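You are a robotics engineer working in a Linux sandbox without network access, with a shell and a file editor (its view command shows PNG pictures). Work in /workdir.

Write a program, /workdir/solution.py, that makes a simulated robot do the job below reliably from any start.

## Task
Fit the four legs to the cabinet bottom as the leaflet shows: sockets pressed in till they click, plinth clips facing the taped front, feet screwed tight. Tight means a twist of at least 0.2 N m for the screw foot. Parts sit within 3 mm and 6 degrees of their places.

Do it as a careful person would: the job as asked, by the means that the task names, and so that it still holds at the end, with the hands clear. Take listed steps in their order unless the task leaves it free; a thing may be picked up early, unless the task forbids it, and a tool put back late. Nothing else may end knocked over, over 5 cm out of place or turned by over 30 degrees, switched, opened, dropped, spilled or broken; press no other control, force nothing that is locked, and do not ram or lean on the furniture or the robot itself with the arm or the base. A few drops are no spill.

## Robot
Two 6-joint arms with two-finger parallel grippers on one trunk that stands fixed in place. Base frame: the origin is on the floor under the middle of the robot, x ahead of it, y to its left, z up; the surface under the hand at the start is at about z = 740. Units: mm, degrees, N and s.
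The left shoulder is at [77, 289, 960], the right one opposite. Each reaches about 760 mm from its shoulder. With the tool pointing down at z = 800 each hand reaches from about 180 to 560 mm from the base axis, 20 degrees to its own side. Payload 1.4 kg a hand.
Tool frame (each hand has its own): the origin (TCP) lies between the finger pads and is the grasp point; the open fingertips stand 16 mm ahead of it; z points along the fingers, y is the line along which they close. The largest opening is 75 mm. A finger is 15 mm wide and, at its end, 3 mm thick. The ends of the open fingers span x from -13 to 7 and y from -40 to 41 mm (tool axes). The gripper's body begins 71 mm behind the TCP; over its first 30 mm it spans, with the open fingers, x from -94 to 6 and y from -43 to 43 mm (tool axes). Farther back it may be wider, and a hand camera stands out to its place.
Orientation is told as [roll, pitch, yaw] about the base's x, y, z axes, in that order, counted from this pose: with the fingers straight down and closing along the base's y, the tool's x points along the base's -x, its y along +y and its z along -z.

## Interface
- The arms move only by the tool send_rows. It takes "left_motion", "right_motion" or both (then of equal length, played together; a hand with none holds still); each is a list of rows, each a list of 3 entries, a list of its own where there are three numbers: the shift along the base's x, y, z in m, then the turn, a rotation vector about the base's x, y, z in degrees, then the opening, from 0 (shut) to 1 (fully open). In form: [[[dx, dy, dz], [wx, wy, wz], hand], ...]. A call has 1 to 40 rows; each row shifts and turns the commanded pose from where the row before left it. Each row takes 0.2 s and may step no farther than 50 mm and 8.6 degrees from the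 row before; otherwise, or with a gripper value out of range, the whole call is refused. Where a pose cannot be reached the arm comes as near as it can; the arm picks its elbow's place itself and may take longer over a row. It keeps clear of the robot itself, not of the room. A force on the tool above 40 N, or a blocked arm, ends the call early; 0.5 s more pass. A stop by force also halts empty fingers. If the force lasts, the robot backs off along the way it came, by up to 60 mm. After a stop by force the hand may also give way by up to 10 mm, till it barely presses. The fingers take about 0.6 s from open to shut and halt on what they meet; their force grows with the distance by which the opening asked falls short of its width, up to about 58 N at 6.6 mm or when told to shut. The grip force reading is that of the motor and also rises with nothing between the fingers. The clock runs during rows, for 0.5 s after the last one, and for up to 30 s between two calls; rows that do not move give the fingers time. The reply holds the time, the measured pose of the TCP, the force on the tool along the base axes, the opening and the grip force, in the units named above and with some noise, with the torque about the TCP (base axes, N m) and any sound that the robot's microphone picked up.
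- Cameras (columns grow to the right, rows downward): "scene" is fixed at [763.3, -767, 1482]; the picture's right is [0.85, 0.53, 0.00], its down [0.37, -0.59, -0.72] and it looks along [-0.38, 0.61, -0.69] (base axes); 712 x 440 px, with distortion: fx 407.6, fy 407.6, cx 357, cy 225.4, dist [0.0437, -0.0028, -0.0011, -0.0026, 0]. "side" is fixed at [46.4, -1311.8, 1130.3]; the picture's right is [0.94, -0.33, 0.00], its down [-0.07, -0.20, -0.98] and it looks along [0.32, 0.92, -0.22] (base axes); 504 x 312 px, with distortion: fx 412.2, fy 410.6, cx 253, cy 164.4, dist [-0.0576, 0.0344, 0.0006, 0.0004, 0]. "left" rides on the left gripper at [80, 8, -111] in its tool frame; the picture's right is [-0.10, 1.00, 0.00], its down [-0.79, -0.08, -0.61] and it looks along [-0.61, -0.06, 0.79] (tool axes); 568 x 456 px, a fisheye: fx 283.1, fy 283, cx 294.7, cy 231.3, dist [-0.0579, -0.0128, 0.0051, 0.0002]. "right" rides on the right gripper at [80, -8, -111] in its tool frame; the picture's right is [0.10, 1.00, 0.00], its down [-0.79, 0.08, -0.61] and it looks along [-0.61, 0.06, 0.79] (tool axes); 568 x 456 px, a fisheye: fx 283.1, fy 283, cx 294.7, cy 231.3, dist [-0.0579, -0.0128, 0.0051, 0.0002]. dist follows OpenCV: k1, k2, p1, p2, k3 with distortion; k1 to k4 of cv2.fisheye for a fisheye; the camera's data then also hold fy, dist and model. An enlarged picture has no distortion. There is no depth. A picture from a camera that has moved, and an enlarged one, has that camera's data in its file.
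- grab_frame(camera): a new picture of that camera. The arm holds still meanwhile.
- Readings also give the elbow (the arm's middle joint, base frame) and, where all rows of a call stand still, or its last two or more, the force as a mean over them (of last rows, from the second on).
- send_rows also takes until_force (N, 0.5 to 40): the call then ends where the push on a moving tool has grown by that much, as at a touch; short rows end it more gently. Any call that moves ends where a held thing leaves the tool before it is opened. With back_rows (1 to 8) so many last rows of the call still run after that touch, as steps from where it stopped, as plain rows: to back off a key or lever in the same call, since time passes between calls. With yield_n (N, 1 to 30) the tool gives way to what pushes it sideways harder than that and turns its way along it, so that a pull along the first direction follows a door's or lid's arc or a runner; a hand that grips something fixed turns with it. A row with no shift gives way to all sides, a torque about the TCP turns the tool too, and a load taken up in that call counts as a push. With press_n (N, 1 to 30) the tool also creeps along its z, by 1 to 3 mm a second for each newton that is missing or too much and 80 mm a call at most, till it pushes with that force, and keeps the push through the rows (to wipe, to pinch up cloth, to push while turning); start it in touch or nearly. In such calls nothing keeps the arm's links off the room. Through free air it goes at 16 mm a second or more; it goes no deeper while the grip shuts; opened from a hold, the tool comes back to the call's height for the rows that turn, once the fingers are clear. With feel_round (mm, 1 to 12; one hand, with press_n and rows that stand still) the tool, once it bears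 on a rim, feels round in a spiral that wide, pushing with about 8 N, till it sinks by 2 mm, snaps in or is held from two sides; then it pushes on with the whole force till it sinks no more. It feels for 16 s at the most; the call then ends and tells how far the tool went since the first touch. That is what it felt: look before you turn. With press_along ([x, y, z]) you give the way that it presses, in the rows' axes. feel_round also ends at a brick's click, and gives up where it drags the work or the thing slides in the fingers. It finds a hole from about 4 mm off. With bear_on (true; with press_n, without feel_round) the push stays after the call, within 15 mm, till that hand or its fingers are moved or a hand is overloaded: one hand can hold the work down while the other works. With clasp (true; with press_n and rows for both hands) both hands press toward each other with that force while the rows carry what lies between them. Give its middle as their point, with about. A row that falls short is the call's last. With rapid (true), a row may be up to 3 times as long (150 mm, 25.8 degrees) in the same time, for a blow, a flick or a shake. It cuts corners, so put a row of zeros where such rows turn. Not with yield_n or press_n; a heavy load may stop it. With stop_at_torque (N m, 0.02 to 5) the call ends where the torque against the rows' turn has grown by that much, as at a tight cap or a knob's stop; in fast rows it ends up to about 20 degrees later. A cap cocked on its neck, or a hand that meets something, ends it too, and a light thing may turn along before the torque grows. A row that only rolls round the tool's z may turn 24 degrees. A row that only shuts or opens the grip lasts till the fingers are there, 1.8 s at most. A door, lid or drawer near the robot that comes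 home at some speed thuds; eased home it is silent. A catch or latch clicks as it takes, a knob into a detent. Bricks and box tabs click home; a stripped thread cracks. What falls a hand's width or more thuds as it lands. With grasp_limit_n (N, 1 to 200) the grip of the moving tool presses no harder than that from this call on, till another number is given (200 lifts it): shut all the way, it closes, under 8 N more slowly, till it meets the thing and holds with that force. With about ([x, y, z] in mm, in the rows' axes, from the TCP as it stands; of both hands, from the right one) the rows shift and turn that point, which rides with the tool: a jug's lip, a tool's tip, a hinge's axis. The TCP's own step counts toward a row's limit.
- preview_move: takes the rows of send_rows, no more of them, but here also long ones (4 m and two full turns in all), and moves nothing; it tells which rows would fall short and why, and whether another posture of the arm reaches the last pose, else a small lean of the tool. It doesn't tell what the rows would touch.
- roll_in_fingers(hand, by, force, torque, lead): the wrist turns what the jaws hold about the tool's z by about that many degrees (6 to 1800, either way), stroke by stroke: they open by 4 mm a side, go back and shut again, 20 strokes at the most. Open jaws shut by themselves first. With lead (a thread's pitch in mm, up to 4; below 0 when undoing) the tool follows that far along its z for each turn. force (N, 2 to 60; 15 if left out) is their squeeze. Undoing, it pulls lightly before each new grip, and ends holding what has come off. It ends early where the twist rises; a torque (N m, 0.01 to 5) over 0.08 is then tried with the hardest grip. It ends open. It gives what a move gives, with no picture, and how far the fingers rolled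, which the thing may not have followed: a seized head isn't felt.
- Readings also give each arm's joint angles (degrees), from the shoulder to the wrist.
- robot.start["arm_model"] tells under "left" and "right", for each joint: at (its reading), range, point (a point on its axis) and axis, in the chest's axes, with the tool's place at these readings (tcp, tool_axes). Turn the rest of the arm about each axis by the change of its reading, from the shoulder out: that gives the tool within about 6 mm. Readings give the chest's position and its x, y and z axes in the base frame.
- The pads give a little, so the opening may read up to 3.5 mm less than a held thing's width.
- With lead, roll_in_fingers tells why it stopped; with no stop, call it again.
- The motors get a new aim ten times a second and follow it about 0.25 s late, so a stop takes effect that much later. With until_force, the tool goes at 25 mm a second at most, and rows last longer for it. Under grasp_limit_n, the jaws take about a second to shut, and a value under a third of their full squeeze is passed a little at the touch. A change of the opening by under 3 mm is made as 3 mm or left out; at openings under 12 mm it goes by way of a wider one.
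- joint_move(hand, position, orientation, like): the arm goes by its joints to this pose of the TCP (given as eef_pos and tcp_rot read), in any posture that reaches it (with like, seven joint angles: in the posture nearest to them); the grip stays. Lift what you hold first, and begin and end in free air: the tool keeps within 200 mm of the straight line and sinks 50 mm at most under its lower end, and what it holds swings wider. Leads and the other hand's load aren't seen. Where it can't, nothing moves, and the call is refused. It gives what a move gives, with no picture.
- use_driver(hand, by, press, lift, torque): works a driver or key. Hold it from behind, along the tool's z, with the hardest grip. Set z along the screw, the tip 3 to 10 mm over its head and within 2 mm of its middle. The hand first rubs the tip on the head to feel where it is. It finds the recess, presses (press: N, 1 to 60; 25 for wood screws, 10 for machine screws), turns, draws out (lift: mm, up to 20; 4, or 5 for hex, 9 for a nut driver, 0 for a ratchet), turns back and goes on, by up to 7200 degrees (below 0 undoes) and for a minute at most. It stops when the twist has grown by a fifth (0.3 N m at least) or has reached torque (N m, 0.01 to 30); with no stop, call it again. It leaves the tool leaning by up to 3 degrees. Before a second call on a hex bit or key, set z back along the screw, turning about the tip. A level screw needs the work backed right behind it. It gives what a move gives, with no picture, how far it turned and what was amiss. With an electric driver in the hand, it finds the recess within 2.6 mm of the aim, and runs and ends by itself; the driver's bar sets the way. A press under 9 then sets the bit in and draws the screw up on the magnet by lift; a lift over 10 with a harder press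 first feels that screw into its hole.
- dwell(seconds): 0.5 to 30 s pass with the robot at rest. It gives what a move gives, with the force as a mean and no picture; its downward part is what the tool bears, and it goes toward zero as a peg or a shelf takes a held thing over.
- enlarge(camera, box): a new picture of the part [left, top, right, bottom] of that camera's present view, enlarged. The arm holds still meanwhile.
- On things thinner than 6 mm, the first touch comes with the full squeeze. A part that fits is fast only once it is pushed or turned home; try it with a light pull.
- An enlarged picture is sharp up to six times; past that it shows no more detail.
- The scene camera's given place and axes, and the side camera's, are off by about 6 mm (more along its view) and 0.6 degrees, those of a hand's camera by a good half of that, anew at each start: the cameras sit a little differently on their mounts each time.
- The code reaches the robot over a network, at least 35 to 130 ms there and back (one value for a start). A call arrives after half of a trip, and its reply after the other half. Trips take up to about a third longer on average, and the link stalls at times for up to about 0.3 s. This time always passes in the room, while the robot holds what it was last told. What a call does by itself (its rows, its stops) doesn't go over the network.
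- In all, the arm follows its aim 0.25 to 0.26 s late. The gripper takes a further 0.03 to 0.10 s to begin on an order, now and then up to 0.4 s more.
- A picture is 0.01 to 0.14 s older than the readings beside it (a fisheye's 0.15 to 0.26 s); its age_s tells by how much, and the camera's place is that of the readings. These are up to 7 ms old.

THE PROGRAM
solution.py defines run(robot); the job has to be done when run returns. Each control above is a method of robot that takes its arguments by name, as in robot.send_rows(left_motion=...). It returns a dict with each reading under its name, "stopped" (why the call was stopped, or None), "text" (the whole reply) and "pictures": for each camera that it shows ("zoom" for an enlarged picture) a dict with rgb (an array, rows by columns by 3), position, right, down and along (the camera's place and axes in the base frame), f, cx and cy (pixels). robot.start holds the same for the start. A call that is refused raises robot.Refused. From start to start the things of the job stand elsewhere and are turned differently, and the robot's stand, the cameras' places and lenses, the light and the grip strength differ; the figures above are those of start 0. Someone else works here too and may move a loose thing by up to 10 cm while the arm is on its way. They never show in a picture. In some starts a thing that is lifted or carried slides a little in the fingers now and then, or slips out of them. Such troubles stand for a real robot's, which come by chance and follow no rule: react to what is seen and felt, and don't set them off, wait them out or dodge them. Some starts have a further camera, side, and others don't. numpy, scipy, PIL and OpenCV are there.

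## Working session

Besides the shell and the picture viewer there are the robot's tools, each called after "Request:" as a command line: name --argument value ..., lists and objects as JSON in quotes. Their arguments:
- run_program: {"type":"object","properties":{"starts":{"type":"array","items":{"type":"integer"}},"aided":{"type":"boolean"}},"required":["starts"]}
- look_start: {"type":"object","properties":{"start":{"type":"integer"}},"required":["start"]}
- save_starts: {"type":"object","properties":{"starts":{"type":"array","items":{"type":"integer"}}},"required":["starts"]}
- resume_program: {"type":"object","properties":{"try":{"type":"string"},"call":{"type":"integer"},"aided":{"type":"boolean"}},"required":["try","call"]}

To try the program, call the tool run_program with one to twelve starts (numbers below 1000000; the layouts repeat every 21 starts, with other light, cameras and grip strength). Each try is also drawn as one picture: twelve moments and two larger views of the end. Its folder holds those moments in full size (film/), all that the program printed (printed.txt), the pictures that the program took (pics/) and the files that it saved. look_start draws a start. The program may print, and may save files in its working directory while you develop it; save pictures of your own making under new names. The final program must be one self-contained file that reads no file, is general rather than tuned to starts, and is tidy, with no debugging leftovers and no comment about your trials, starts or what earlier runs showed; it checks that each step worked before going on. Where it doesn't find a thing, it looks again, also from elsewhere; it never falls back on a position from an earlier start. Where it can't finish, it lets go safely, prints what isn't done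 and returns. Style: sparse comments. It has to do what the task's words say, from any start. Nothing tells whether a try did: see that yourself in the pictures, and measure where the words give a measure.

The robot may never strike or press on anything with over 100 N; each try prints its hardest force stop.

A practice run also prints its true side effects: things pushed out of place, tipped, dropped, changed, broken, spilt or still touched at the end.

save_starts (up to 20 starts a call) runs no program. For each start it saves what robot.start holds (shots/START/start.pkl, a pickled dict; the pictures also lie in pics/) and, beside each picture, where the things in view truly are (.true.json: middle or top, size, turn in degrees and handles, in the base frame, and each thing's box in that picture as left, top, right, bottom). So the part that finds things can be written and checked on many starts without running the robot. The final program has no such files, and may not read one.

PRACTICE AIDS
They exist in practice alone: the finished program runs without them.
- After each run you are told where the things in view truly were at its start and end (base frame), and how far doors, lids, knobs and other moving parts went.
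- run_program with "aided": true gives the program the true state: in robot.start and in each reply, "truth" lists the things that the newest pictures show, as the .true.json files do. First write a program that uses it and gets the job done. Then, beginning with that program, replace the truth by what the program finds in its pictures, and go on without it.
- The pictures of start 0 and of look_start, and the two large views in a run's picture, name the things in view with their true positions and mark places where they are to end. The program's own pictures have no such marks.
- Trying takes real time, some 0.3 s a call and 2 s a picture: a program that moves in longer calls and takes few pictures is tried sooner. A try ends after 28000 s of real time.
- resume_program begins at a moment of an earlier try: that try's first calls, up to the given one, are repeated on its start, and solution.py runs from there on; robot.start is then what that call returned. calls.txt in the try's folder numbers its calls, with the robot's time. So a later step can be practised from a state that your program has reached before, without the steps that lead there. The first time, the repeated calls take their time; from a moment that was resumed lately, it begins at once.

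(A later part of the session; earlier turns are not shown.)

```bash
cd /workdir && ls runs | tail -12 && cut -c1-220 runs/016_start4/dev.txt | head -210
```

```text
010_start0
011_start0
012_start0
013_start0
014_start0
015_start0
016_start0
016_start13
016_start17
016_start19
016_start4
016_start7
  25   49 calibrated left 12 0.63 (450.0 -30.0 758.0 y-80.0 l0.0)
  35   65 survey (1,) c(349 317 l0) s(560 278 l1) s(466 252 l1) s(468 344 l7) c(374 226 l1) s(573 369 l26)
  60  129 calibrated right 12 0.72 (450.0 -30.0 758.0 y-80.0 l0.0)
  70  145 survey (-1,) c(349 317 l0) s(560 278 l1) s(466 252 l1) s(468 344 l7) c(374 226 l1) s(573 369 l26) f(408 -412 l0) f(318 -372 l0) t(341 -268 l1) f(473 -346 l1) t(469 -266 l0) t(559 -315 l0) t(406 -267 l0) f(484 -
  73  159 panel [ 0.5 -0.   0.   0.   0.   0. ] 0.97
  73  159 == socket (92, 104) real 328
  73  159  choose (466.3 252.2 761.6 y105.5 l0.7) l(465 253 783 h-45 t44 r0 room83) w38 cpu 0.1
  75  163  loose [-0.3 -0.6  1.2 -0.7 -0.1 -0.3] 0.87 TRUE d[11.  11.4 -1.3] y-76.0 t0
  75  163  choose (466.0 251.6 762.8 y105.2 l0.1) l(464 253 784 h-45 t45 r0 room82) w38 cpu 0.0
  77  167  reach True [ 2.1  0.3 -0.2 -0.  -0.4 -0.2]
  78  168  squeeze True F[-5.5 -0.9  2.5] T0.03 w37.1
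  79  170  dest (True, '(568.9 -102.6 758.0 y100.0 l0.0)', 'l(569 -102 779 h-50 t45 r0 room21)') cpu 0.0
  81  174  load False [ 0.6  0.1  0.7 -0.2  0.9  0.1] 0.70 TRUE d[2.6 7.3 0.6] y-81.0 t1
  81  174  seat [-0.8  1.6  0.1  0.   0.  -0.1] 0.95 [-0.7  1.9  0.5  0.   0.2 -0.1]
  86  181  sink True [ 0.2 -0.  12.8 -0.3 -0.4  0.1] -> [-1.1  1.8  2.1  0.2 -0.3  0. ] calls 2 F[-6.7  4.3  7.1] T0.12 w37.1
  87  183    ! stopped in row 4 (left hand): the arm was blocked; the commanded pose is now the measured  
  88  185  press False [-0.3 -0.8  1.9  0.3 -1.2 -0. ] F[-0.1 -0.4  3.9] T0.00 w37.1
  88  185  release (91.0 103.0 2.0 y179.8 l1.3) F[-0.1 -0.4  3.9] T0.00 w37.1
  90  188  fitted [-0.3  0.2  4.5 -0.5 -1.7 -0. ] 0.86 TRUE d[ 2.6  8.2 -1. ] y-82.0 t2
  90  188  choose (568.6 -102.3 762.5 y100.0 l1.7) r(565 -103 785 h10 t32 r-1 room56) w38 cpu 0.0
  93  198  loose [-0.1 -0.4 -0.  -0.1 -0.  -0. ] 0.96 TRUE d[ 2.7  8.7 -1. ] y-82.0 t2
  93  198  choose (568.6 -102.8 762.5 y99.9 l1.8) r(565 -103 785 h10 t32 r-1 room56) w38 cpu 0.1
  95  202  reach True [-1.4  0.3 -0.  -0.   0.2  0.3]
  96  204  squeeze True F[-2.5 -0.8  0.5] T0.03 w37.1
  98  207    ! stopped in row 4 (right hand): the arm was blocked; the commanded pose is now the measured snap
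  98  207  press True [-0.7  1.1  2.4 -0.4 -1.4  0.6] F[4.6 1.7 0.2] T-0.02 w37.1
  98  207  release (90.8 103.5 2.4 y-179.4 l1.5) F[4.6 1.7 0.2] T-0.02 w37.1
 100  210  fitted [-0.7  1.7  2.6  0.1 -1.5  0.1] 0.96 TRUE d[ 3.   5.9 -1.1] y-81.0 t1
 100  210 == socket (-92, 104) real 436
 100  210  choose (467.0 343.5 762.3 y83.3 l6.8) l(467 344 785 h-7 t14 r-2 room104) w38 cpu 0.1
 103  218  loose [ 0.9 -0.3  0.4 -0.3 -0.4  0.2] 0.91 TRUE d[12.2 10.5 -1.1] y82.0 t7
 103  218  choose (467.9 343.3 762.7 y83.5 l6.4) l(468 344 786 h-6 t14 r-2 room105) w38 cpu 0.0
 105  222  reach False [ 0.5  1.1 -6.1  0.1  0.5 -0.2]
 105  222  release None F[ 1.8 -0.3  2. ] T0.00 w56.0
 106  225 >>> socket at (-92, 104): the grasp missed.
 106  225  choose (560.3 278.1 762.4 y105.6 l0.5) l(558 277 785 h16 t25 r0 room72) w38 cpu 0.1
 108  229  loose [ 0.2  0.9  0.1 -0.1 -0.6 -0.1] 0.94 TRUE d[11.6  7.  -1.1] y-76.0 t0
 108  229  choose (560.4 279.0 762.6 y105.5 l0.2) l(558 278 785 h16 t25 r0 room75) w38 cpu 0.0
 111  234  reach True [-0.4  0.9 -3.8  0.2  0.4 -0.5]
 112  235  squeeze True F[1.2 0.2 3.4] T0.03 w37.1
 113  237  dest (True, '(537.0 78.7 758.0 y100.0 l0.0)', 'l(535 78 778 h10 t25 r0 room53)') cpu 0.0
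 115  240  load False [-0.4  0.   0.5  0.4  0.3  0.3] 0.91 TRUE d[ 6.6  8.5 -0.1] y-82.0 t1
 115  240  seat [ 0.1 -0.2  0.5  0.   0.  -0. ] 0.93 [ 0.1 -0.1  0.1  0.1 -0.1 -0. ]
 126  255  sink True [-4.1  2.3 10.9  0.1  1.5  0.1] -> [-0.9  0.5  4.4  0.6  0.7 -0.2] calls 2 F[ 0.4 -0.3  9.1] T0.03 w37.1
 128  257    ! None snap
 128  257  press True [-2.8  2.5 -4.5  1.2  1.3 -0.2] F[-0.8 -0.2 20.4] T0.03 w37.1
 128  257  release (-94.8 101.7 -3.9 y179.8 l1.8) F[-0.8 -0.2 20.4] T0.03 w37.1
 130  261  fitted [ 0.  -0.8  1.9  0.8  0.   0. ] 0.95 TRUE d[ 7.   9.2 -1.4] y-81.0 t1
 130  261 == socket (92, -104) real 542
 130  261  choose (467.9 343.3 762.7 y83.5 l6.4) l(469 346 785 h-66 t19 r-6 room64) w38 cpu 0.1
 132  267  loose [-0.1 -0.   0.1 -0.2  0.1  0.3] 0.84 TRUE d[12.2 10.5 -1.2] y82.0 t7
 132  267  choose (467.8 343.2 762.7 y83.7 l6.6) l(469 347 785 h-66 t19 r-7 room63) w38 cpu 0.0
 135  272  reach True [-0.9  1.4 -3.1  0.6  0.3  0. ]
 136  273  squeeze True F[-0.2 -0.8  1.1] T-0.01 w37.1
 137  275  dest (True, '(364.1 -138.7 758.0 y100.0 l0.0)', 'l(361 -135 778 h-50 t20 r0 room51)') cpu 0.0
 139  279  load False [ 0.   0.1  0.2  0.1 -0.7  0.4] 0.84 TRUE d[ 0.8 12.9 -0.7] y98.0 t2
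 139  279  seat [1.4 0.6 0.2 0.  0.  0.2] 0.86 [ 1.   0.9  0.4  0.1 -0.   0.2]
 143  292  sink True [ 0.1  0.4 13.8  0.3  0.2  0.2] -> [-1.8 -0.5  3.6  1.1  0.  -0.4] calls 3 F[-3.7  7.3  7.9] T-0.04 w37.1
 145  295    ! None snap
 145  295  press True [-2.9  0.5 -3.7  2.3  0.4 -0.6] F[-0.7 -0.3 19.8] T0.08 w37.1
 145  295  release (90.7 -105.3 -3.5 y179.5 l2.3) F[-0.7 -0.3 19.8] T0.08 w37.1
 147  298  fitted [ 0.7 -0.6  1.6  1.4 -0.2  0.2] 0.93 TRUE d[ 1.2 13.5 -1.1] y99.0 t1
 147  298 == socket (-92, -104) real 636
 147  298  choose (569.7 368.7 760.1 y12.1 l26.5) l(577 371 780 h-15 t27 r-13 room25) w38 cpu 0.0
 149  304  loose [-0.8 -0.6  1.4 -0.1 -0.5 -0.1] 0.83 TRUE d[13.5  8.2 -2.1] y11.0 t26
 149  304  choose (568.9 368.0 761.5 y11.9 l26.0) l(576 371 781 h-15 t27 r-13 room27) w38 cpu 0.0
 152  309  reach False [ 4.8  1.8  3.1  0.3 -0.3  0. ]
 152  309  release None F[ 1.9 -0.8  0.7] T0.02 w56.0
 153  312 >>> socket at (-92, -104): the grasp missed.
 153  312  choose (568.9 368.0 761.5 y11.9 l26.0) l(577 369 781 h39 t27 r13 room22) w38 cpu 0.0
 155  317  loose [-0.6  0.5 -0.4  0.1  0.  -0.1] 0.85 TRUE d[14.1  7.7 -1.7] y11.0 t26
 155  317  choose (568.2 368.5 761.0 y11.9 l26.0) l(576 369 781 h39 t27 r13 room23) w38 cpu 0.0
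 158  322  reach True [ 2.9 -0.4 -4.3 -0.2  0.1 -0.2]
 159  324  squeeze True F[-1.9  0.2  0.2] T-0.01 w37.1
 160  325  dest (True, '(332.1 42.5 758.0 y-80.0 l0.0)', 'l(333 41 776 h-50 t50 r0 room46)') cpu 0.0
 162  330  load False [-0.2  0.2 -0.5 -0.5  4.7  0. ] 0.77 TRUE d[ 6.7 15.1 -1.2] y-80.0 t6
 162  330  seat [-0.3 -1.3  0.3  0.   0.  -0.1] 0.80 [-0.4 -1.5  0.5 -0.1 -0.  -0.1]
 171  342  sink True [-0.3  0.3 12.6 -0.3  0.4  0.4] -> [ 0.7  0.4  6.1  0.2 -0.3 -0.4] calls 1 F[-2.3  3.4  8.6] T-0.02 w37.1
 173  345    ! None snap
 173  345  press True [-0.1  4.6 -3.4  2.   0.6 -0.1] F[-5.9  5.  18.9] T0.03 w37.1
 173  345  release (-95.3 -103.8 -3.1 y-0.2 l2.1) F[-5.9  5.  18.9] T0.03 w37.1
 175  348  fitted [ 0.5 -1.5  0.8 -1.9 -2.  -2. ] 0.67 TRUE d[ 6.7 14.7 -0.3] y-81.0 t1
 175  348 == tube (92, 104) real 744
 175  348  choose (559.0 -314.4 748.1 y-11.4 l0.3) r(557 -315 808 h19 t35 r0 room118) w32 cpu 0.5
 178  358  loose [-1.4  2.1  1.8 -0.1 -0.4 -1. ] 0.90 TRUE d[-3.4  7.3 -0.9] y-134.0 t0
 178  358  choose (557.6 -312.2 749.9 y-12.4 l0.3) r(555 -313 810 h18 t35 r0 room121) w32 cpu 0.1
 180  362  reach True [ 0.3 -0.2 -0.8 -0.1  0.  -0.3]
 181  364  squeeze True F[-0.3  0.9  0.7] T0.00 w30.4
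 182  365  dest (True, '(568.9 -102.6 762.0 y-20.0 l0.0)', 'r(565 -103 820 h10 t35 r-0 room66)') cpu 0.0
 184  368  load False [ 0.4  0.  -0.2  0.5 -0.3  0. ] 0.72 TRUE d[ 2.8  8.1 -1.2] y-141.0 t1
 184  368  seat [-0.3 -0.2  1.7  0.   0.  -0.1] 0.94 [ 0.1 -0.2  1.7  0.1 -0.8 -0.1]
 189  376  sink True [-0.2  0.  27.9  0.1  0.   0.1] -> [-1.5 -0.1 11.  -0.4  0.3 -0. ] calls 2 F[0.8 0.  1. ] T0.04 w30.4
 191  379  release (93.1 101.9 4.0 y59.9 l0.5) F[-0.7  0.1  7.2] T-0.02 w30.4
 193  383  fitted [-0.5  0.3  2.6  0.4 -1.1  1.6] 0.85 TRUE d[ 3.5  7.6 -1.6] y-141.0 t1
 193  383 == tube (-92, 104) real 809
 193  383  choose (340.4 -268.1 750.0 y-27.5 l0.7) l(341 -266 810 h-72 t45 r-1 room46) w32 cpu 0.5
 196  394  loose [ 0.1  0.2 -1.5  0.1 -0.6 58.8] 0.55 TRUE d[-0.6 13.8  0.5] y-90.0 t0
 196  394  choose (340.5 -267.9 748.5 y31.3 l0.2) l(340 -266 808 h-74 t45 r-0 room49) w32 cpu 0.2
 199  399  reach True [ 0.4  1.1 -0.2  0.3  0.1 -0.1]
 200  400  squeeze True F[ 0.6 -1.8  1.1] T0.00 w30.4
 201  402  dest (True, '(537.0 78.7 762.0 y100.0 l0.0)', 'l(535 79 820 h-5 t45 r0 room129)') cpu 0.0
 203  406  load False [-1.4  0.5  1.1 -0.2 -0.8  0.1] 0.63 TRUE d[ 7.5  8.6 -1.2] y-21.0 t1
 203  406  seat [ 0.3 -0.5  1.   0.   0.  -0. ] 0.95 [ 0.3 -0.4  1.   0.3 -0.1 -0. ]
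 206  412  sink True [-0.4 -0.1 27.1  0.   0.3 -0.1] -> [-2.1  0.6  8.2  0.6  0.4  0. ] calls 2 F[ 2.2 -0.8  1.5] T-0.02 w30.4
 208  415  release (-93.2 103.0 2.4 y179.7 l0.6) F[-1.8  0.1  9.4] T0.03 w30.4
 210  418  fitted [-0.1  0.1  1.4  0.1  0.1 -1.2] 0.79 TRUE d[ 8.1  8.3 -1.4] y-21.0 t0
 210  418 == tube (92, -104) real 884
 210  418  choose (405.7 -266.4 748.7 y33.0 l0.1) r(403 -267 810 h3 t10 r0 room102) w32 cpu 0.3
 213  427  loose [-0.2  0.3  1.5 -0.3 -0.3 57.9] 0.75 TRUE d[-1.3 12.  -1.2] y-90.0 t0
 213  427  choose (405.5 -266.1 750.2 y90.9 l0.3) r(402 -266 812 h1 t10 r-0 room102) w32 cpu 0.1
 216  432  reach True [ 0.  -0.3 -0.3  0.1  0.   0.3]
 217  433  squeeze True F[1.4 0.6 2.2] T-0.01 w30.4
 218  435  dest (True, '(364.1 -138.7 762.0 y100.0 l0.0)', 'r(361 -139 823 h10 t10 r-0 room95)') cpu 0.0
 220  437  load False [ 0.1 -0.1  0.4  0.4  0.1  0.2] 0.63 TRUE d[ 1.9 13.6 -0.9] y-82.0 t0
 220  437  seat [ 0.8 -1.2  1.1  0.   0.   0.1] 0.94 [ 0.8 -0.7  1.1  0.9 -0.   0.1]
 230  451  sink True [-0.6 -0.  26.9 -0.4 -0.1  0.3] -> [-0.3 -0.3 10.1 -0.2  0.4  0.1] calls 1 F[-0.4  0.5  0.8] T0.00 w30.4
 232  454  release (93.6 -104.0 4.4 y-179.9 l0.8) F[-2.2 -0.5  8.7] T0.02 w30.4
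 234  457  fitted [ 0.6 -1.   1.4  0.   0.5 -0. ] 0.74 TRUE d[ 1.9 13.8 -1.4] y-81.0 t1
 234  457 == tube (-92, -104) real 959
 234  457  choose (469.1 -266.1 749.4 y24.0 l0.5) r(467 -266 811 h9 t15 r-0 room101) w32 cpu 0.2
 236  460  loose [ 0.4  1.2  0.8  0.5 -0.5  7.1] 0.80 TRUE d[-1.3 10.  -1.2] y-90.0 t0
 236  460  choose (469.5 -264.9 750.2 y31.1 l0.2) r(467 -266 811 h16 t15 r0 room102) w32 cpu 0.2
 240  467  reach True [ 0.8 -0.6 -0.2 -0.1  0.4 -0.4]
 241  468  squeeze True F[-2.2 -0.5  1.5] T-0.03 w30.4
 242  470  dest (True, '(332.1 42.5 762.0 y40.0 l0.0)', 'r(330 41 823 h25 t15 r-0 room78)') cpu 0.0
 244  474  load False [ 0.4  0.1  0.3  0.1 -0.1 -0.3] 0.54 TRUE d[ 6.4 14.6 -0.7] y-81.0 t1
 244  474  seat [ 1.1 -0.7  1.   0.   0.  -0. ] 0.93 [ 1.  -0.5  1.   0.5  0.  -0. ]
 253  486  sink True [-0.3 -0.2 26.7 -0.   0.2 -0.3] -> [ 0.2 -0.7 11.4 -0.2  0.1 -0.1] calls 1 F[-0.2 -0.3  1.1] T-0.05 w30.4
 255  489  release (-89.8 -103.2 4.5 y120.4 l0.5) F[4.7 5.1 9.9] T-0.02 w30.4
 257  492  fitted [ 1.6 -1.1  1.6 -0.2 -0.1 -1.9] 0.74 TRUE d[ 5.3 14.4 -1.6] y-81.0 t0
 257  492 == clip (92, -104) real 1031
 257  492  choose (380.7 227.9 747.8 y-74.7 l0.5) l(378 228 767 h-5 t30 r0 room64) w41 cpu 0.1
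 260  501  loose [ 0.5  1.1  2.1  0.4 -0.7  0.3] 0.89 TRUE d[10.7 13.1 -0.8] y-76.0 t0
 260  501  choose (381.3 228.9 749.9 y-74.4 l1.4) l(378 229 770 h-4 t31 r1 room63) w41 cpu 0.0
 264  506  reach True [-0.8  0.7 -3.2  0.1  1.   0.2]
 265  508  squeeze True F[-1.   0.3  3.6] T-0.02 w40.9
 266  509  dest (True, '(364.1 -138.7 785.5 y-80.0 l0.0)', 'l(361 -138 802 h-10 t30 r0 room64)') cpu 0.0
 268  513  load False [ 0.1  0.2  0.4  0.4 -0.1  0.5] 0.90 TRUE d[ 2.2 13.7  0.7] y-82.0 t1
 268  513  seat [ 1.2 -0.8  0.6  0.   0.   0. ] 0.89 [ 0.2 -0.2  0.6  0.3  0.6  0.3]
 278  526  sink True [-0.4 -0.8 77.3 -0.3  0.3 -0.2] -> [-1.5  0.2 56.5  0.1  0.6 -0.1] calls 1 F[ 0.9 -0.1  0.8] T-0.05 w40.9
 279  528  sink True [-1.5  0.2 56.5  0.1  0.6 -0.1] -> [-0.3 -0.6 36.9  0.1  0.5 -0.1] calls 1 F[ 0.3 -0.6  0.4] T0.02 w40.9
 281  532  release (92.9 -103.7 25.8 y-0.3 l0.4) F[-4.4  6.1  7.2] T0.03 w40.9
 283  535  fitted [ 0.5 -1.3  0.9  0.9 -1.1 -0.1] 0.85 TRUE d[ 2.5 14.3 -0.2] y-82.0 t0
 283  535 == clip (-92, -104) real 1124
 283  535  choose (355.3 319.2 749.3 y-74.8 l0.4) l(352 319 769 h-5 t15 r-0 room84) w41 cpu 0.0
 285  541  loose [ 1.   1.9  1.   0.7 -0.6  0.3] 0.88 TRUE d[12.6 13.9 -1.2] y-76.0 t0
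 285  541  choose (356.3 321.1 750.4 y-74.5 l1.1) l(353 321 770 h-4 t11 r1 room94) w41 cpu 0.0
 288  546  reach True [-4.  -0.5 -3.5 -0.1  1.4 -0.2]
 289  547  squeeze True F[ 1.4 -0.1  3.7] T-0.01 w41.3
 290  549  dest (True, '(332.1 42.5 785.5 y-80.0 l0.0)', 'l(325 44 801 h-10 t10 r0 room104)') cpu 0.0
 292  552  load False [ 0.1  0.4  0.5 -0.2 -1.7  1.1] 0.91 TRUE d[ 5.9 15.1  0. ] y-83.0 t1
 292  552  seat False 0.30 [ 2.1 -1.1  0.2 -0.4  0.6  0.6]
 294  556 panel [ 1.  -1.5  0.   0.   0.   0.1] 0.85
 294  556 >>> clip at (-92, -104): the seat does not show where it was.
 294  556  dest (True, '(333.0 40.8 785.5 y-79.9 l0.0)', 'l(326 42 802 h-9 t8 r-0 room100)') cpu 0.0
 296  558  load False [ 0.  -0.   0.  -0.1  0.  -0.1] 0.93 TRUE d[ 5.9 15.2 -0.7] y-81.0 t2
 296  558  seat [0.7 1.9 0.7 0.  0.  0. ] 0.39 [ 0.4  1.4  0.7 -0.3  0.2  0. ]
 302  567  sink True [ 0.2 -0.3 77.3 -0.1  0.1  0.2] -> [ 0.3 -0.5 59.2  0.5  0.5  0.1] calls 1 F[-0.6  0.8  1. ] T0.02 w41.3
 303  569  sink True [ 0.3 -0.5 59.2  0.5  0.5  0.1] -> [ 1.3 -1.4 39.3  0.3  0.6 -0. ] calls 1 F[ 1.3 -0.2  0.1] T0.01 w41.3
 305  573  release (-92.0 -101.5 27.9 y-0.2 l1.7) F[-2.1  1.4  5.2] T0.02 w41.3
 307  576  fitted [ 1.6  1.4  0.8  0.4 -0.4  1.8] 0.89 TRUE d[ 6.3 14.3 -0.3] y-80.0 t0
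 307  576 == foot (92, 104) real 1214
 307  576  choose (472.6 -345.8 748.0 y20.0 l0.6) r(471 -344 787 h-40 t35 r-0 room110) w57 cpu 0.6
 310  585  loose [-1.2  1.6  2.2  0.2 -0.2  1.5] 0.81 TRUE d[-3.6  9.3 -1.2] y-90.0 t0
 310  585  choose (471.5 -344.2 750.2 y21.5 l0.4) r(470 -343 789 h-38 t35 r-0 room109) w57 cpu 0.1
 312  588  reach True [-0.3  0.5  0.3  0.3  0.   0. ]
 313  590  squeeze True F[-0.8  0.5  1.4] T0.06 w55.6
 314  592  dest (True, '(570.1 -103.8 840.0 y100.1 l0.0)', 'r(567 -106 878 h40 t35 r-0 room49)') cpu 0.0
 316  597  load True [ 2.4 -0.5  4.9  0.4 -1.  -1.2] 0.85 TRUE d[ 3.5  7.6 -0.9] y-9.0 t2
 316  597 >>> foot at (92, 104): it lies differently in the fingers.
 316  597  dest (True, '(570.1 -103.8 840.0 y100.1 l0.0)', 'r(567 -107 883 h39 t34 r1 room43)') cpu 0.0
 318  598  load False [-0.  -0.   0.   1.  -0.   1.2] 0.84 TRUE d[ 2.5  8.2 -0.5] y-9.0 t1
 318  598  seat [-2.8  0.5  1.4  0.   0.   0. ] 0.86 [-1.3  1.1  1.4  0.4 -0.9  0.4]
 328  611  sink True [-2.1 -0.6 19.1  0.1 -0.4  0.4] -> [-1.9 -1.1 15.9 -0.   0.  -0.1] calls 1 F[-1.4 -1.1  1.5] T0.04 w55.3
 329  614  release (91.4 99.1 98.6 y139.9 l0.9) F[4.8 1.9 5.8] T0.09 w55.3
 331  617  fitted [-3.7  0.8 17.8  0.6 -0.7  0.3] 0.82 TRUE d[ 2.9  7.3 -1.8] y-47.0 t1
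 331  617  stroke r(570 -106 879 h85 t55 r0 room27) span 120
 333  621  fitted [-3.  -0.5 17.2  0.3 -1.1  1.2] 0.92 TRUE d[ 2.4  8.5 -1.2] y-47.0 t1
 337  627  reach False [ -8.2  -2.7 -10.3  -0.9   2.3  -0.5]
 337  627  release None F[-0.8  0.2  0.5] T0.03 w74.9
 338  630  tight False 17.2
 338  630 >>> foot at (92, 104): the foot does not turn with the fingers.
 339  630  fitted [-2.7 -0.2 17.3  0.1 -1.   0.5] 0.83 TRUE d[ 3.   9.1 -1.3] y-45.0 t1
 339  630  stroke r(570 -106 879 h85 t55 r0 room27) span 120
 341  632  fitted [-3.2  0.4 17.5  0.1 -1.  -0. ] 0.82 TRUE d[ 2.5  8.5 -1.5] y-45.0 t1
 345  639  reach False [-8.4 -1.5 -8.9 -0.2  1.9 -0.1]
 345  639  release None F[-2.  -1.1  1.3] T0.02 w74.9
 346  642  tight False 17.5
 346  642 >>> foot at (92, 104): the foot does not turn with the fingers.
 347  642  fitted [-3.   0.3 17.4 -0.3 -0.9  0.7] 0.83 TRUE d[ 3.3  8.4 -1.4] y-45.0 t1
 347  642  stroke r(570 -106 879 h85 t55 r0 room27) span 120
 349  644  fitted [-3.2  0.7 16.7 -0.2 -1.   0.3] 0.81 TRUE d[ 3.5  8.1 -0.7] y-45.0 t1
 353  650  reach False [-8.7 -0.8 -7.3  0.   1.5  0.2]
 353  650  release None F[ 0.1 -0.4  0.2] T0.05 w74.9
 354  653  tight False 16.7
 354  653 >>> foot at (92, 104): the foot does not turn with the fingers.
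 355  653  fitted [-7.7 -0.7 18.2  0.4 -4.1  0.5] 0.80 TRUE d[ 2.2  8.7 -1.1] y-45.0 t4
 355  653  choose (562.4 -104.5 858.2 y85.6 l4.1) r(557 -105 897 h11 t44 r-0 room90) w57 cpu 0.2
 357  657  loose [ 2.8  1.5 -0.9 -0.1  3.  -2. ] 0.86 TRUE d[ 4.2  8.2 -1.3] y-45.0 t1
 357  657  choose (565.2 -103.1 857.3 y83.6 l1.1) r(562 -104 896 h9 t41 r0 room72) w57 cpu 0.1
 360  663  reach True [ 1.2  0.4 -0.1 -0.2 -0.1  0.1]
 361  664  squeeze True F[1.  0.8 1.6] T0.00 w56.0
 362  667  release (89.9 99.3 98.6 y124.3 l1.7) F[5.1 3.4 6. ] T0.01 w56.0
 364  670  fitted [-3.6  1.4 17.5  0.9 -0.6 -1.1] 0.85 TRUE d[ 2.8  6.8 -1.5] y-84.0 t1
 364  670  stroke r(570 -106 879 h85 t55 r0 room27) span 120
 366  675  fitted [-2.9 -0.5 16.5  0.2 -1.1  0.4] 0.90 TRUE d[ 2.3  8.4 -0.5] y-84.0 t1
 369  680  reach False [-6.5 -3.7 -9.6 -0.7  1.2  0.1]
 369  680  release None F[-0.3  0.1  1.1] T0.00 w74.9
 370  682  tight False 16.5
 370  682 >>> foot at (92, 104): the foot does not turn with the fingers.
```

```bash
cd /workdir && cut -c1-200 runs/016_start4/dev.txt | sed -n '211,330p'; echo ------; grep -n "== foot" runs/016_start13/dev.txt
```

```text
 371  682  fitted [-3.  -0.1 16.8  0.  -1.  -0.9] 0.82 TRUE d[ 2.3  9.  -0.8] y-81.0 t1
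 371  682  stroke r(570 -106 879 h85 t55 r0 room27) span 120
 373  685  fitted [-3.2  0.6 16.8  0.  -1.1  0.9] 0.80 TRUE d[ 2.6  8.3 -0.8] y-81.0 t1
 377  690  reach False [-8.2 -1.6 -9.2 -0.3  1.5  0.3]
 377  690  release None F[ 0.4 -0.5  1.3] T0.02 w74.9
 378  693  tight False 16.8
 378  693 >>> foot at (92, 104): the foot does not turn with the fingers.
 379  693  fitted [-2.2 -0.7 16.8 -0.2 -0.7  0.6] 0.84 TRUE d[ 2.4  9.4 -0.8] y-81.0 t1
 379  693  stroke r(570 -106 879 h85 t55 r0 room27) span 120
 381  696  fitted [-2.5 -0.7 16.5  0.1 -0.9  1.1] 0.81 TRUE d[ 2.8  9.6 -0.5] y-81.0 t1
 385  702  reach False [-5.9 -1.7 -6.6 -0.2  1.   0.4]
 385  702  release None F[ 0.  -0.1  0.7] T-0.01 w74.9
 386  704  tight False 16.5
 386  704 >>> foot at (92, 104): the foot does not turn with the fingers.
 389  709 panel [-0.3  0.2  0.   0.   0.  -0.2] 0.89
 391  712  fitted [-2.5 -0.7 16.5 -0.  -0.  -0. ] 0.06 TRUE d[-46.   29.7 -87.5] y-109.0 t105
 391  712 >>> foot at (92, 104): it is not on its leg.
 405  741 survey (0, 15) f(408 -412 l0) f(318 -372 l0) f(484 -480 l75) f(520 -87 l95)
 405  741  choose (541.0 -93.3 794.1 y157.3 l95.1) l(500 -80 788 h-17 t50 r0 room100) w57 cpu 0.7
 408  753  loose [-4.4  1.5  2.6 -3.1 -8.9 -4. ] 0.62 TRUE d[ 4.2  8.9 -0.1] y-109.0 t105
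 408  753  choose (536.6 -91.7 796.7 y153.3 l104.5) l(498 -77 784 h-21 t55 r-0 room121) w57 cpu 0.6
 410  758  reach True [-2.1  0.2 -1.4  0.4  0.1  0.1]
 411  759  squeeze True F[-0.9  0.5  1.4] T-0.02 w54.9
 412  761  dest (False, '(443.5 13.0 758.0 y34.7 l0.0)', 'l(446 15 804 h-140 t-50 r-0 room58)') cpu 0.6
 414  768  load False [ 0.2  0.9  3.2  1.8  3.  -1.9] 0.46 TRUE d[ 3.8 10.4  6. ] y113.0 t14
 418  780  release (-46.6 38.4 83.0 y115.1 l20.4) F[-3.7  3.2 17.7] T0.07 w54.9
 419  784  choose (443.5 13.0 758.0 y34.7 l0.0) r(441 12 797 h35 t35 r0 room116) w57 cpu 0.2
 422  796  loose [ 0.5  6.7  3.  -1.2  0.3 -6. ] 0.10 TRUE d[-26.1 -27.2   2. ] y118.0 t84
 422  796 >>> foot at (92, 104): it is not where it was.
 436  824 survey (0, 15) f(408 -412 l0) f(318 -372 l0) f(484 -480 l75) f(413 -20 l84)
 436  824  choose (432.3 -8.7 781.6 y-154.0 l83.9) r(395 -30 784 h30 t39 r0 room106) w57 cpu 0.7
 438  831  loose [-0.6  0.1  1.5  1.3  0.6 -0.6] 0.63 TRUE d[ 5.3 12.5 -0.4] y118.0 t84
 438  831  choose (431.7 -8.6 783.1 y-155.9 l84.1) r(394 -30 785 h30 t39 r0 room106) w57 cpu 0.7
 440  835  reach True [ 1.8  0.9  1.7 -0.  -0.2 -0.1]
 441  836  squeeze True F[-1.  -0.9  0.8] T-0.03 w54.9
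 442  838  dest (False, '(466.8 -120.0 758.0 y-55.8 l0.0)', 'r(467 -120 799 h130 t-45 r-0 room57)') cpu 0.7
 444  844  load True [-3.7  0.5 -5.4 -0.1 -9.2 -1.1] 0.54 TRUE d[ 5.9 11.8  2. ] y-156.0 t19
 444  844 >>> foot at (92, 104): it lies differently in the fingers.
 444  844  dest (False, '(463.1 -99.1 776.0 y-85.1 l73.8)', 'r(470 -137 787 h99 t20 r-0 room71)') cpu 0.6
 446  848  load False [-0.7  0.2 -4.2 -1.8 -5.3  1.7] 0.39 TRUE d[ 3.8 13.2 -2.9] y-177.0 t74
 450  854  release (67.6 2.3 20.3 y-4.2 l74.1) F[-0.7 -0.4  6.4] T0.06 w54.9
 451  857  choose (463.1 -99.1 776.0 y-85.1 l73.8) r(469 -135 789 h-80 t-29 r-0 room56) w57 cpu 0.1
 453  865  loose [ 4.2  7.8 -1.9  6.5 -2.8  3.4] 0.37 TRUE d[1.  8.5 7. ] y-174.0 t84
 453  865 >>> foot at (92, 104): it is not where it was.
 467  892 survey (0, 15) f(408 -412 l0) f(318 -372 l0) f(484 -480 l75) f(471 -115 l84)
 467  892  choose (467.4 -93.2 782.7 y-87.8 l84.1) r(474 -131 789 h-81 t-34 r-0 room56) w57 cpu 0.1
 469  899  loose [ 0.1 -1.3  1.  -0.2 -0.4  0.1] 0.57 TRUE d[ 2.  12.1 -1. ] y-174.0 t84
 469  899  choose (467.5 -94.5 783.7 y-87.4 l83.8) r(474 -132 790 h-81 t-34 r-0 room56) w57 cpu 0.1
 472  905  reach False [-4.5 -0.2 -4.4  0.3  0.3 -0. ]
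 472  905  release None F[-0.3  0.6  0.8] T0.02 w74.9
 473  908 >>> foot at (92, 104): the grasp missed.
 473  908  choose (467.5 -94.5 783.7 y-87.4 l83.8) r(473 -132 789 h-79 t-24 r15 room53) w57 cpu 0.2
 475  911  loose [-0.2  0.9 -0.1 -0.2 -2.8  0. ] 0.83 TRUE d[ 2.3 11.2 -1.2] y-174.0 t84
 475  911  choose (467.3 -93.6 783.6 y-84.9 l83.2) r(473 -131 790 h-79 t-23 r15 room52) w57 cpu 0.1
 478  916  reach False [-4.   1.7 -4.5  0.8  0.2  0.5]
 478  916  release None F[-0.7 -0.7  1.8] T0.04 w74.9
 479  919 >>> foot at (92, 104): the grasp missed.
 479  919  choose (467.3 -93.6 783.6 y-84.9 l83.2) r(474 -131 790 h-83 t-23 r-15 room29) w57 cpu 0.1
 481  923  loose [-0.4 -0.5  0.4  0.1 -1.2  0.2] 0.79 TRUE d[ 2.6 11.6 -1.6] y-174.0 t84
 481  923  choose (467.0 -94.1 784.0 y-83.6 l83.1) r(473 -131 790 h-83 t-23 r-15 room29) w57 cpu 0.1
 485  930  reach False [-8.7  0.8 -4.4  0.5  1.   0.7]
 485  930  release None F[-3.5  0.1  3.2] T-0.01 w74.9
 486  934 >>> foot at (92, 104): the grasp missed.
 486  934  choose (467.0 -94.1 784.0 y-83.6 l83.1) r(473 -132 791 h-81 t-33 r-0 room55) w57 cpu 0.1
 488  937  loose [2.8 9.7 1.4 3.2 0.6 1.7] 0.07 TRUE d[-15.8   8.9  -1.7] y-179.0 t84
 488  937 >>> foot at (92, 104): it is not where it was.
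 502  965 survey (0, 15) f(408 -412 l0) f(318 -372 l0) f(484 -480 l75) f(456 -108 l84)
 502  965  choose (454.6 -86.0 781.9 y-82.5 l84.1) r(457 -124 788 h-86 t-34 r0 room40) w57 cpu 0.1
 504  974  loose [-0.   0.8  1.2  5.2  0.8  0.2] 0.68 TRUE d[ 1.9 10.2  1.6] y-179.0 t84
 504  974  choose (454.6 -85.2 783.1 y-82.8 l89.3) r(457 -124 785 h-86 t-34 r-0 room40) w57 cpu 0.2
 507  979  reach False [-3.7 -1.1 -6.9  0.3 -0.1  0.2]
 507  979  release None F[0.4 0.1 1. ] T-0.06 w74.9
 508  982 >>> foot at (92, 104): the grasp missed.
 508  982  choose (454.6 -85.2 783.1 y-82.8 l89.3) r(457 -124 785 h-86 t-34 r-0 room40) w57 cpu 0.1
 510  983  loose [-0.5 -0.7  0.9 -5.5 -0.9  0.1] 0.65 TRUE d[ 2.3 10.7 -1.4] y-179.0 t84
 510  983  choose (454.1 -85.9 784.0 y-82.3 l83.8) r(457 -124 790 h-88 t-24 r-15 room33) w57 cpu 0.1
 514  992  reach False [-7.9  0.4 -4.1  0.3  0.9 -0.2]
 514  992  release None F[-2.7 -0.7  4. ] T-0.02 w74.9
 515  994 >>> foot at (92, 104): the grasp missed.
 515  994  choose (454.1 -85.9 784.0 y-82.3 l83.8) r(457 -124 790 h-86 t-34 r-0 room40) w57 cpu 0.2
 516  998 >>> OUT OF PATIENCE
 516  998 TRACE look Traceback (most recent call last):
  File "solution.py", line 2144, in _calling
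    if T.get('since') and T['t'] - T['since'] > T.get('patience', 420): T['since'] = None; print('OUT OF PATIENCE'); raise Enough
                                                                                                                     ^^^^^^^^^^^^
<run_path>.Enough

During handling of the above exception, another exception occurred:

Traceback (most recent call last):
  File "solution.py", line 2149, in _looked
    with open(OUT + '/views.pkl', 'ab') as f: pickle.dump(dict(call=T['calls'], arm=self.name, pose=r.pose, gain=self.gain, camera=self.camera, width=self.width(), load=self.load and (self.load.kind.n
                                                                                                    ^^^^^^
AttributeError: 'NoneType' object has no attribute 'pose'

 516  998 TRACE sight_loose Traceback (most recent call last):
  File "solution.py", line 2144, in _calling
    if T.get('since') and T['t'] - T['since'] > T.get('patience', 420): T['since'] = None; print('OUT OF PATIENCE'); raise Enough
                                                                                                                     ^^^^^^^^^^^^
<run_path>.Enough

During handling of the above exception, another exception occurred:

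Traceback (most recent call last):
  File "solution.py", line 510, in all_edges
    riders = {body for view in views for body in view.riders}
                                                 ^^^^^^^^^^^
AttributeError: 'NoneType' object has no attribute 'riders'

 517 1002 >>> Not done: foot at (-92, -104), foot at (92, -104), foot at (-92, 104), foot at (92, 104)
 517 1002 END real 2104
------
324: 510  840 == foot (-92, 104) real 1938
405: 583 1045 == foot (92, 104) real 2555
494: 666 1262 == foot (-92, -104) real 3331
```

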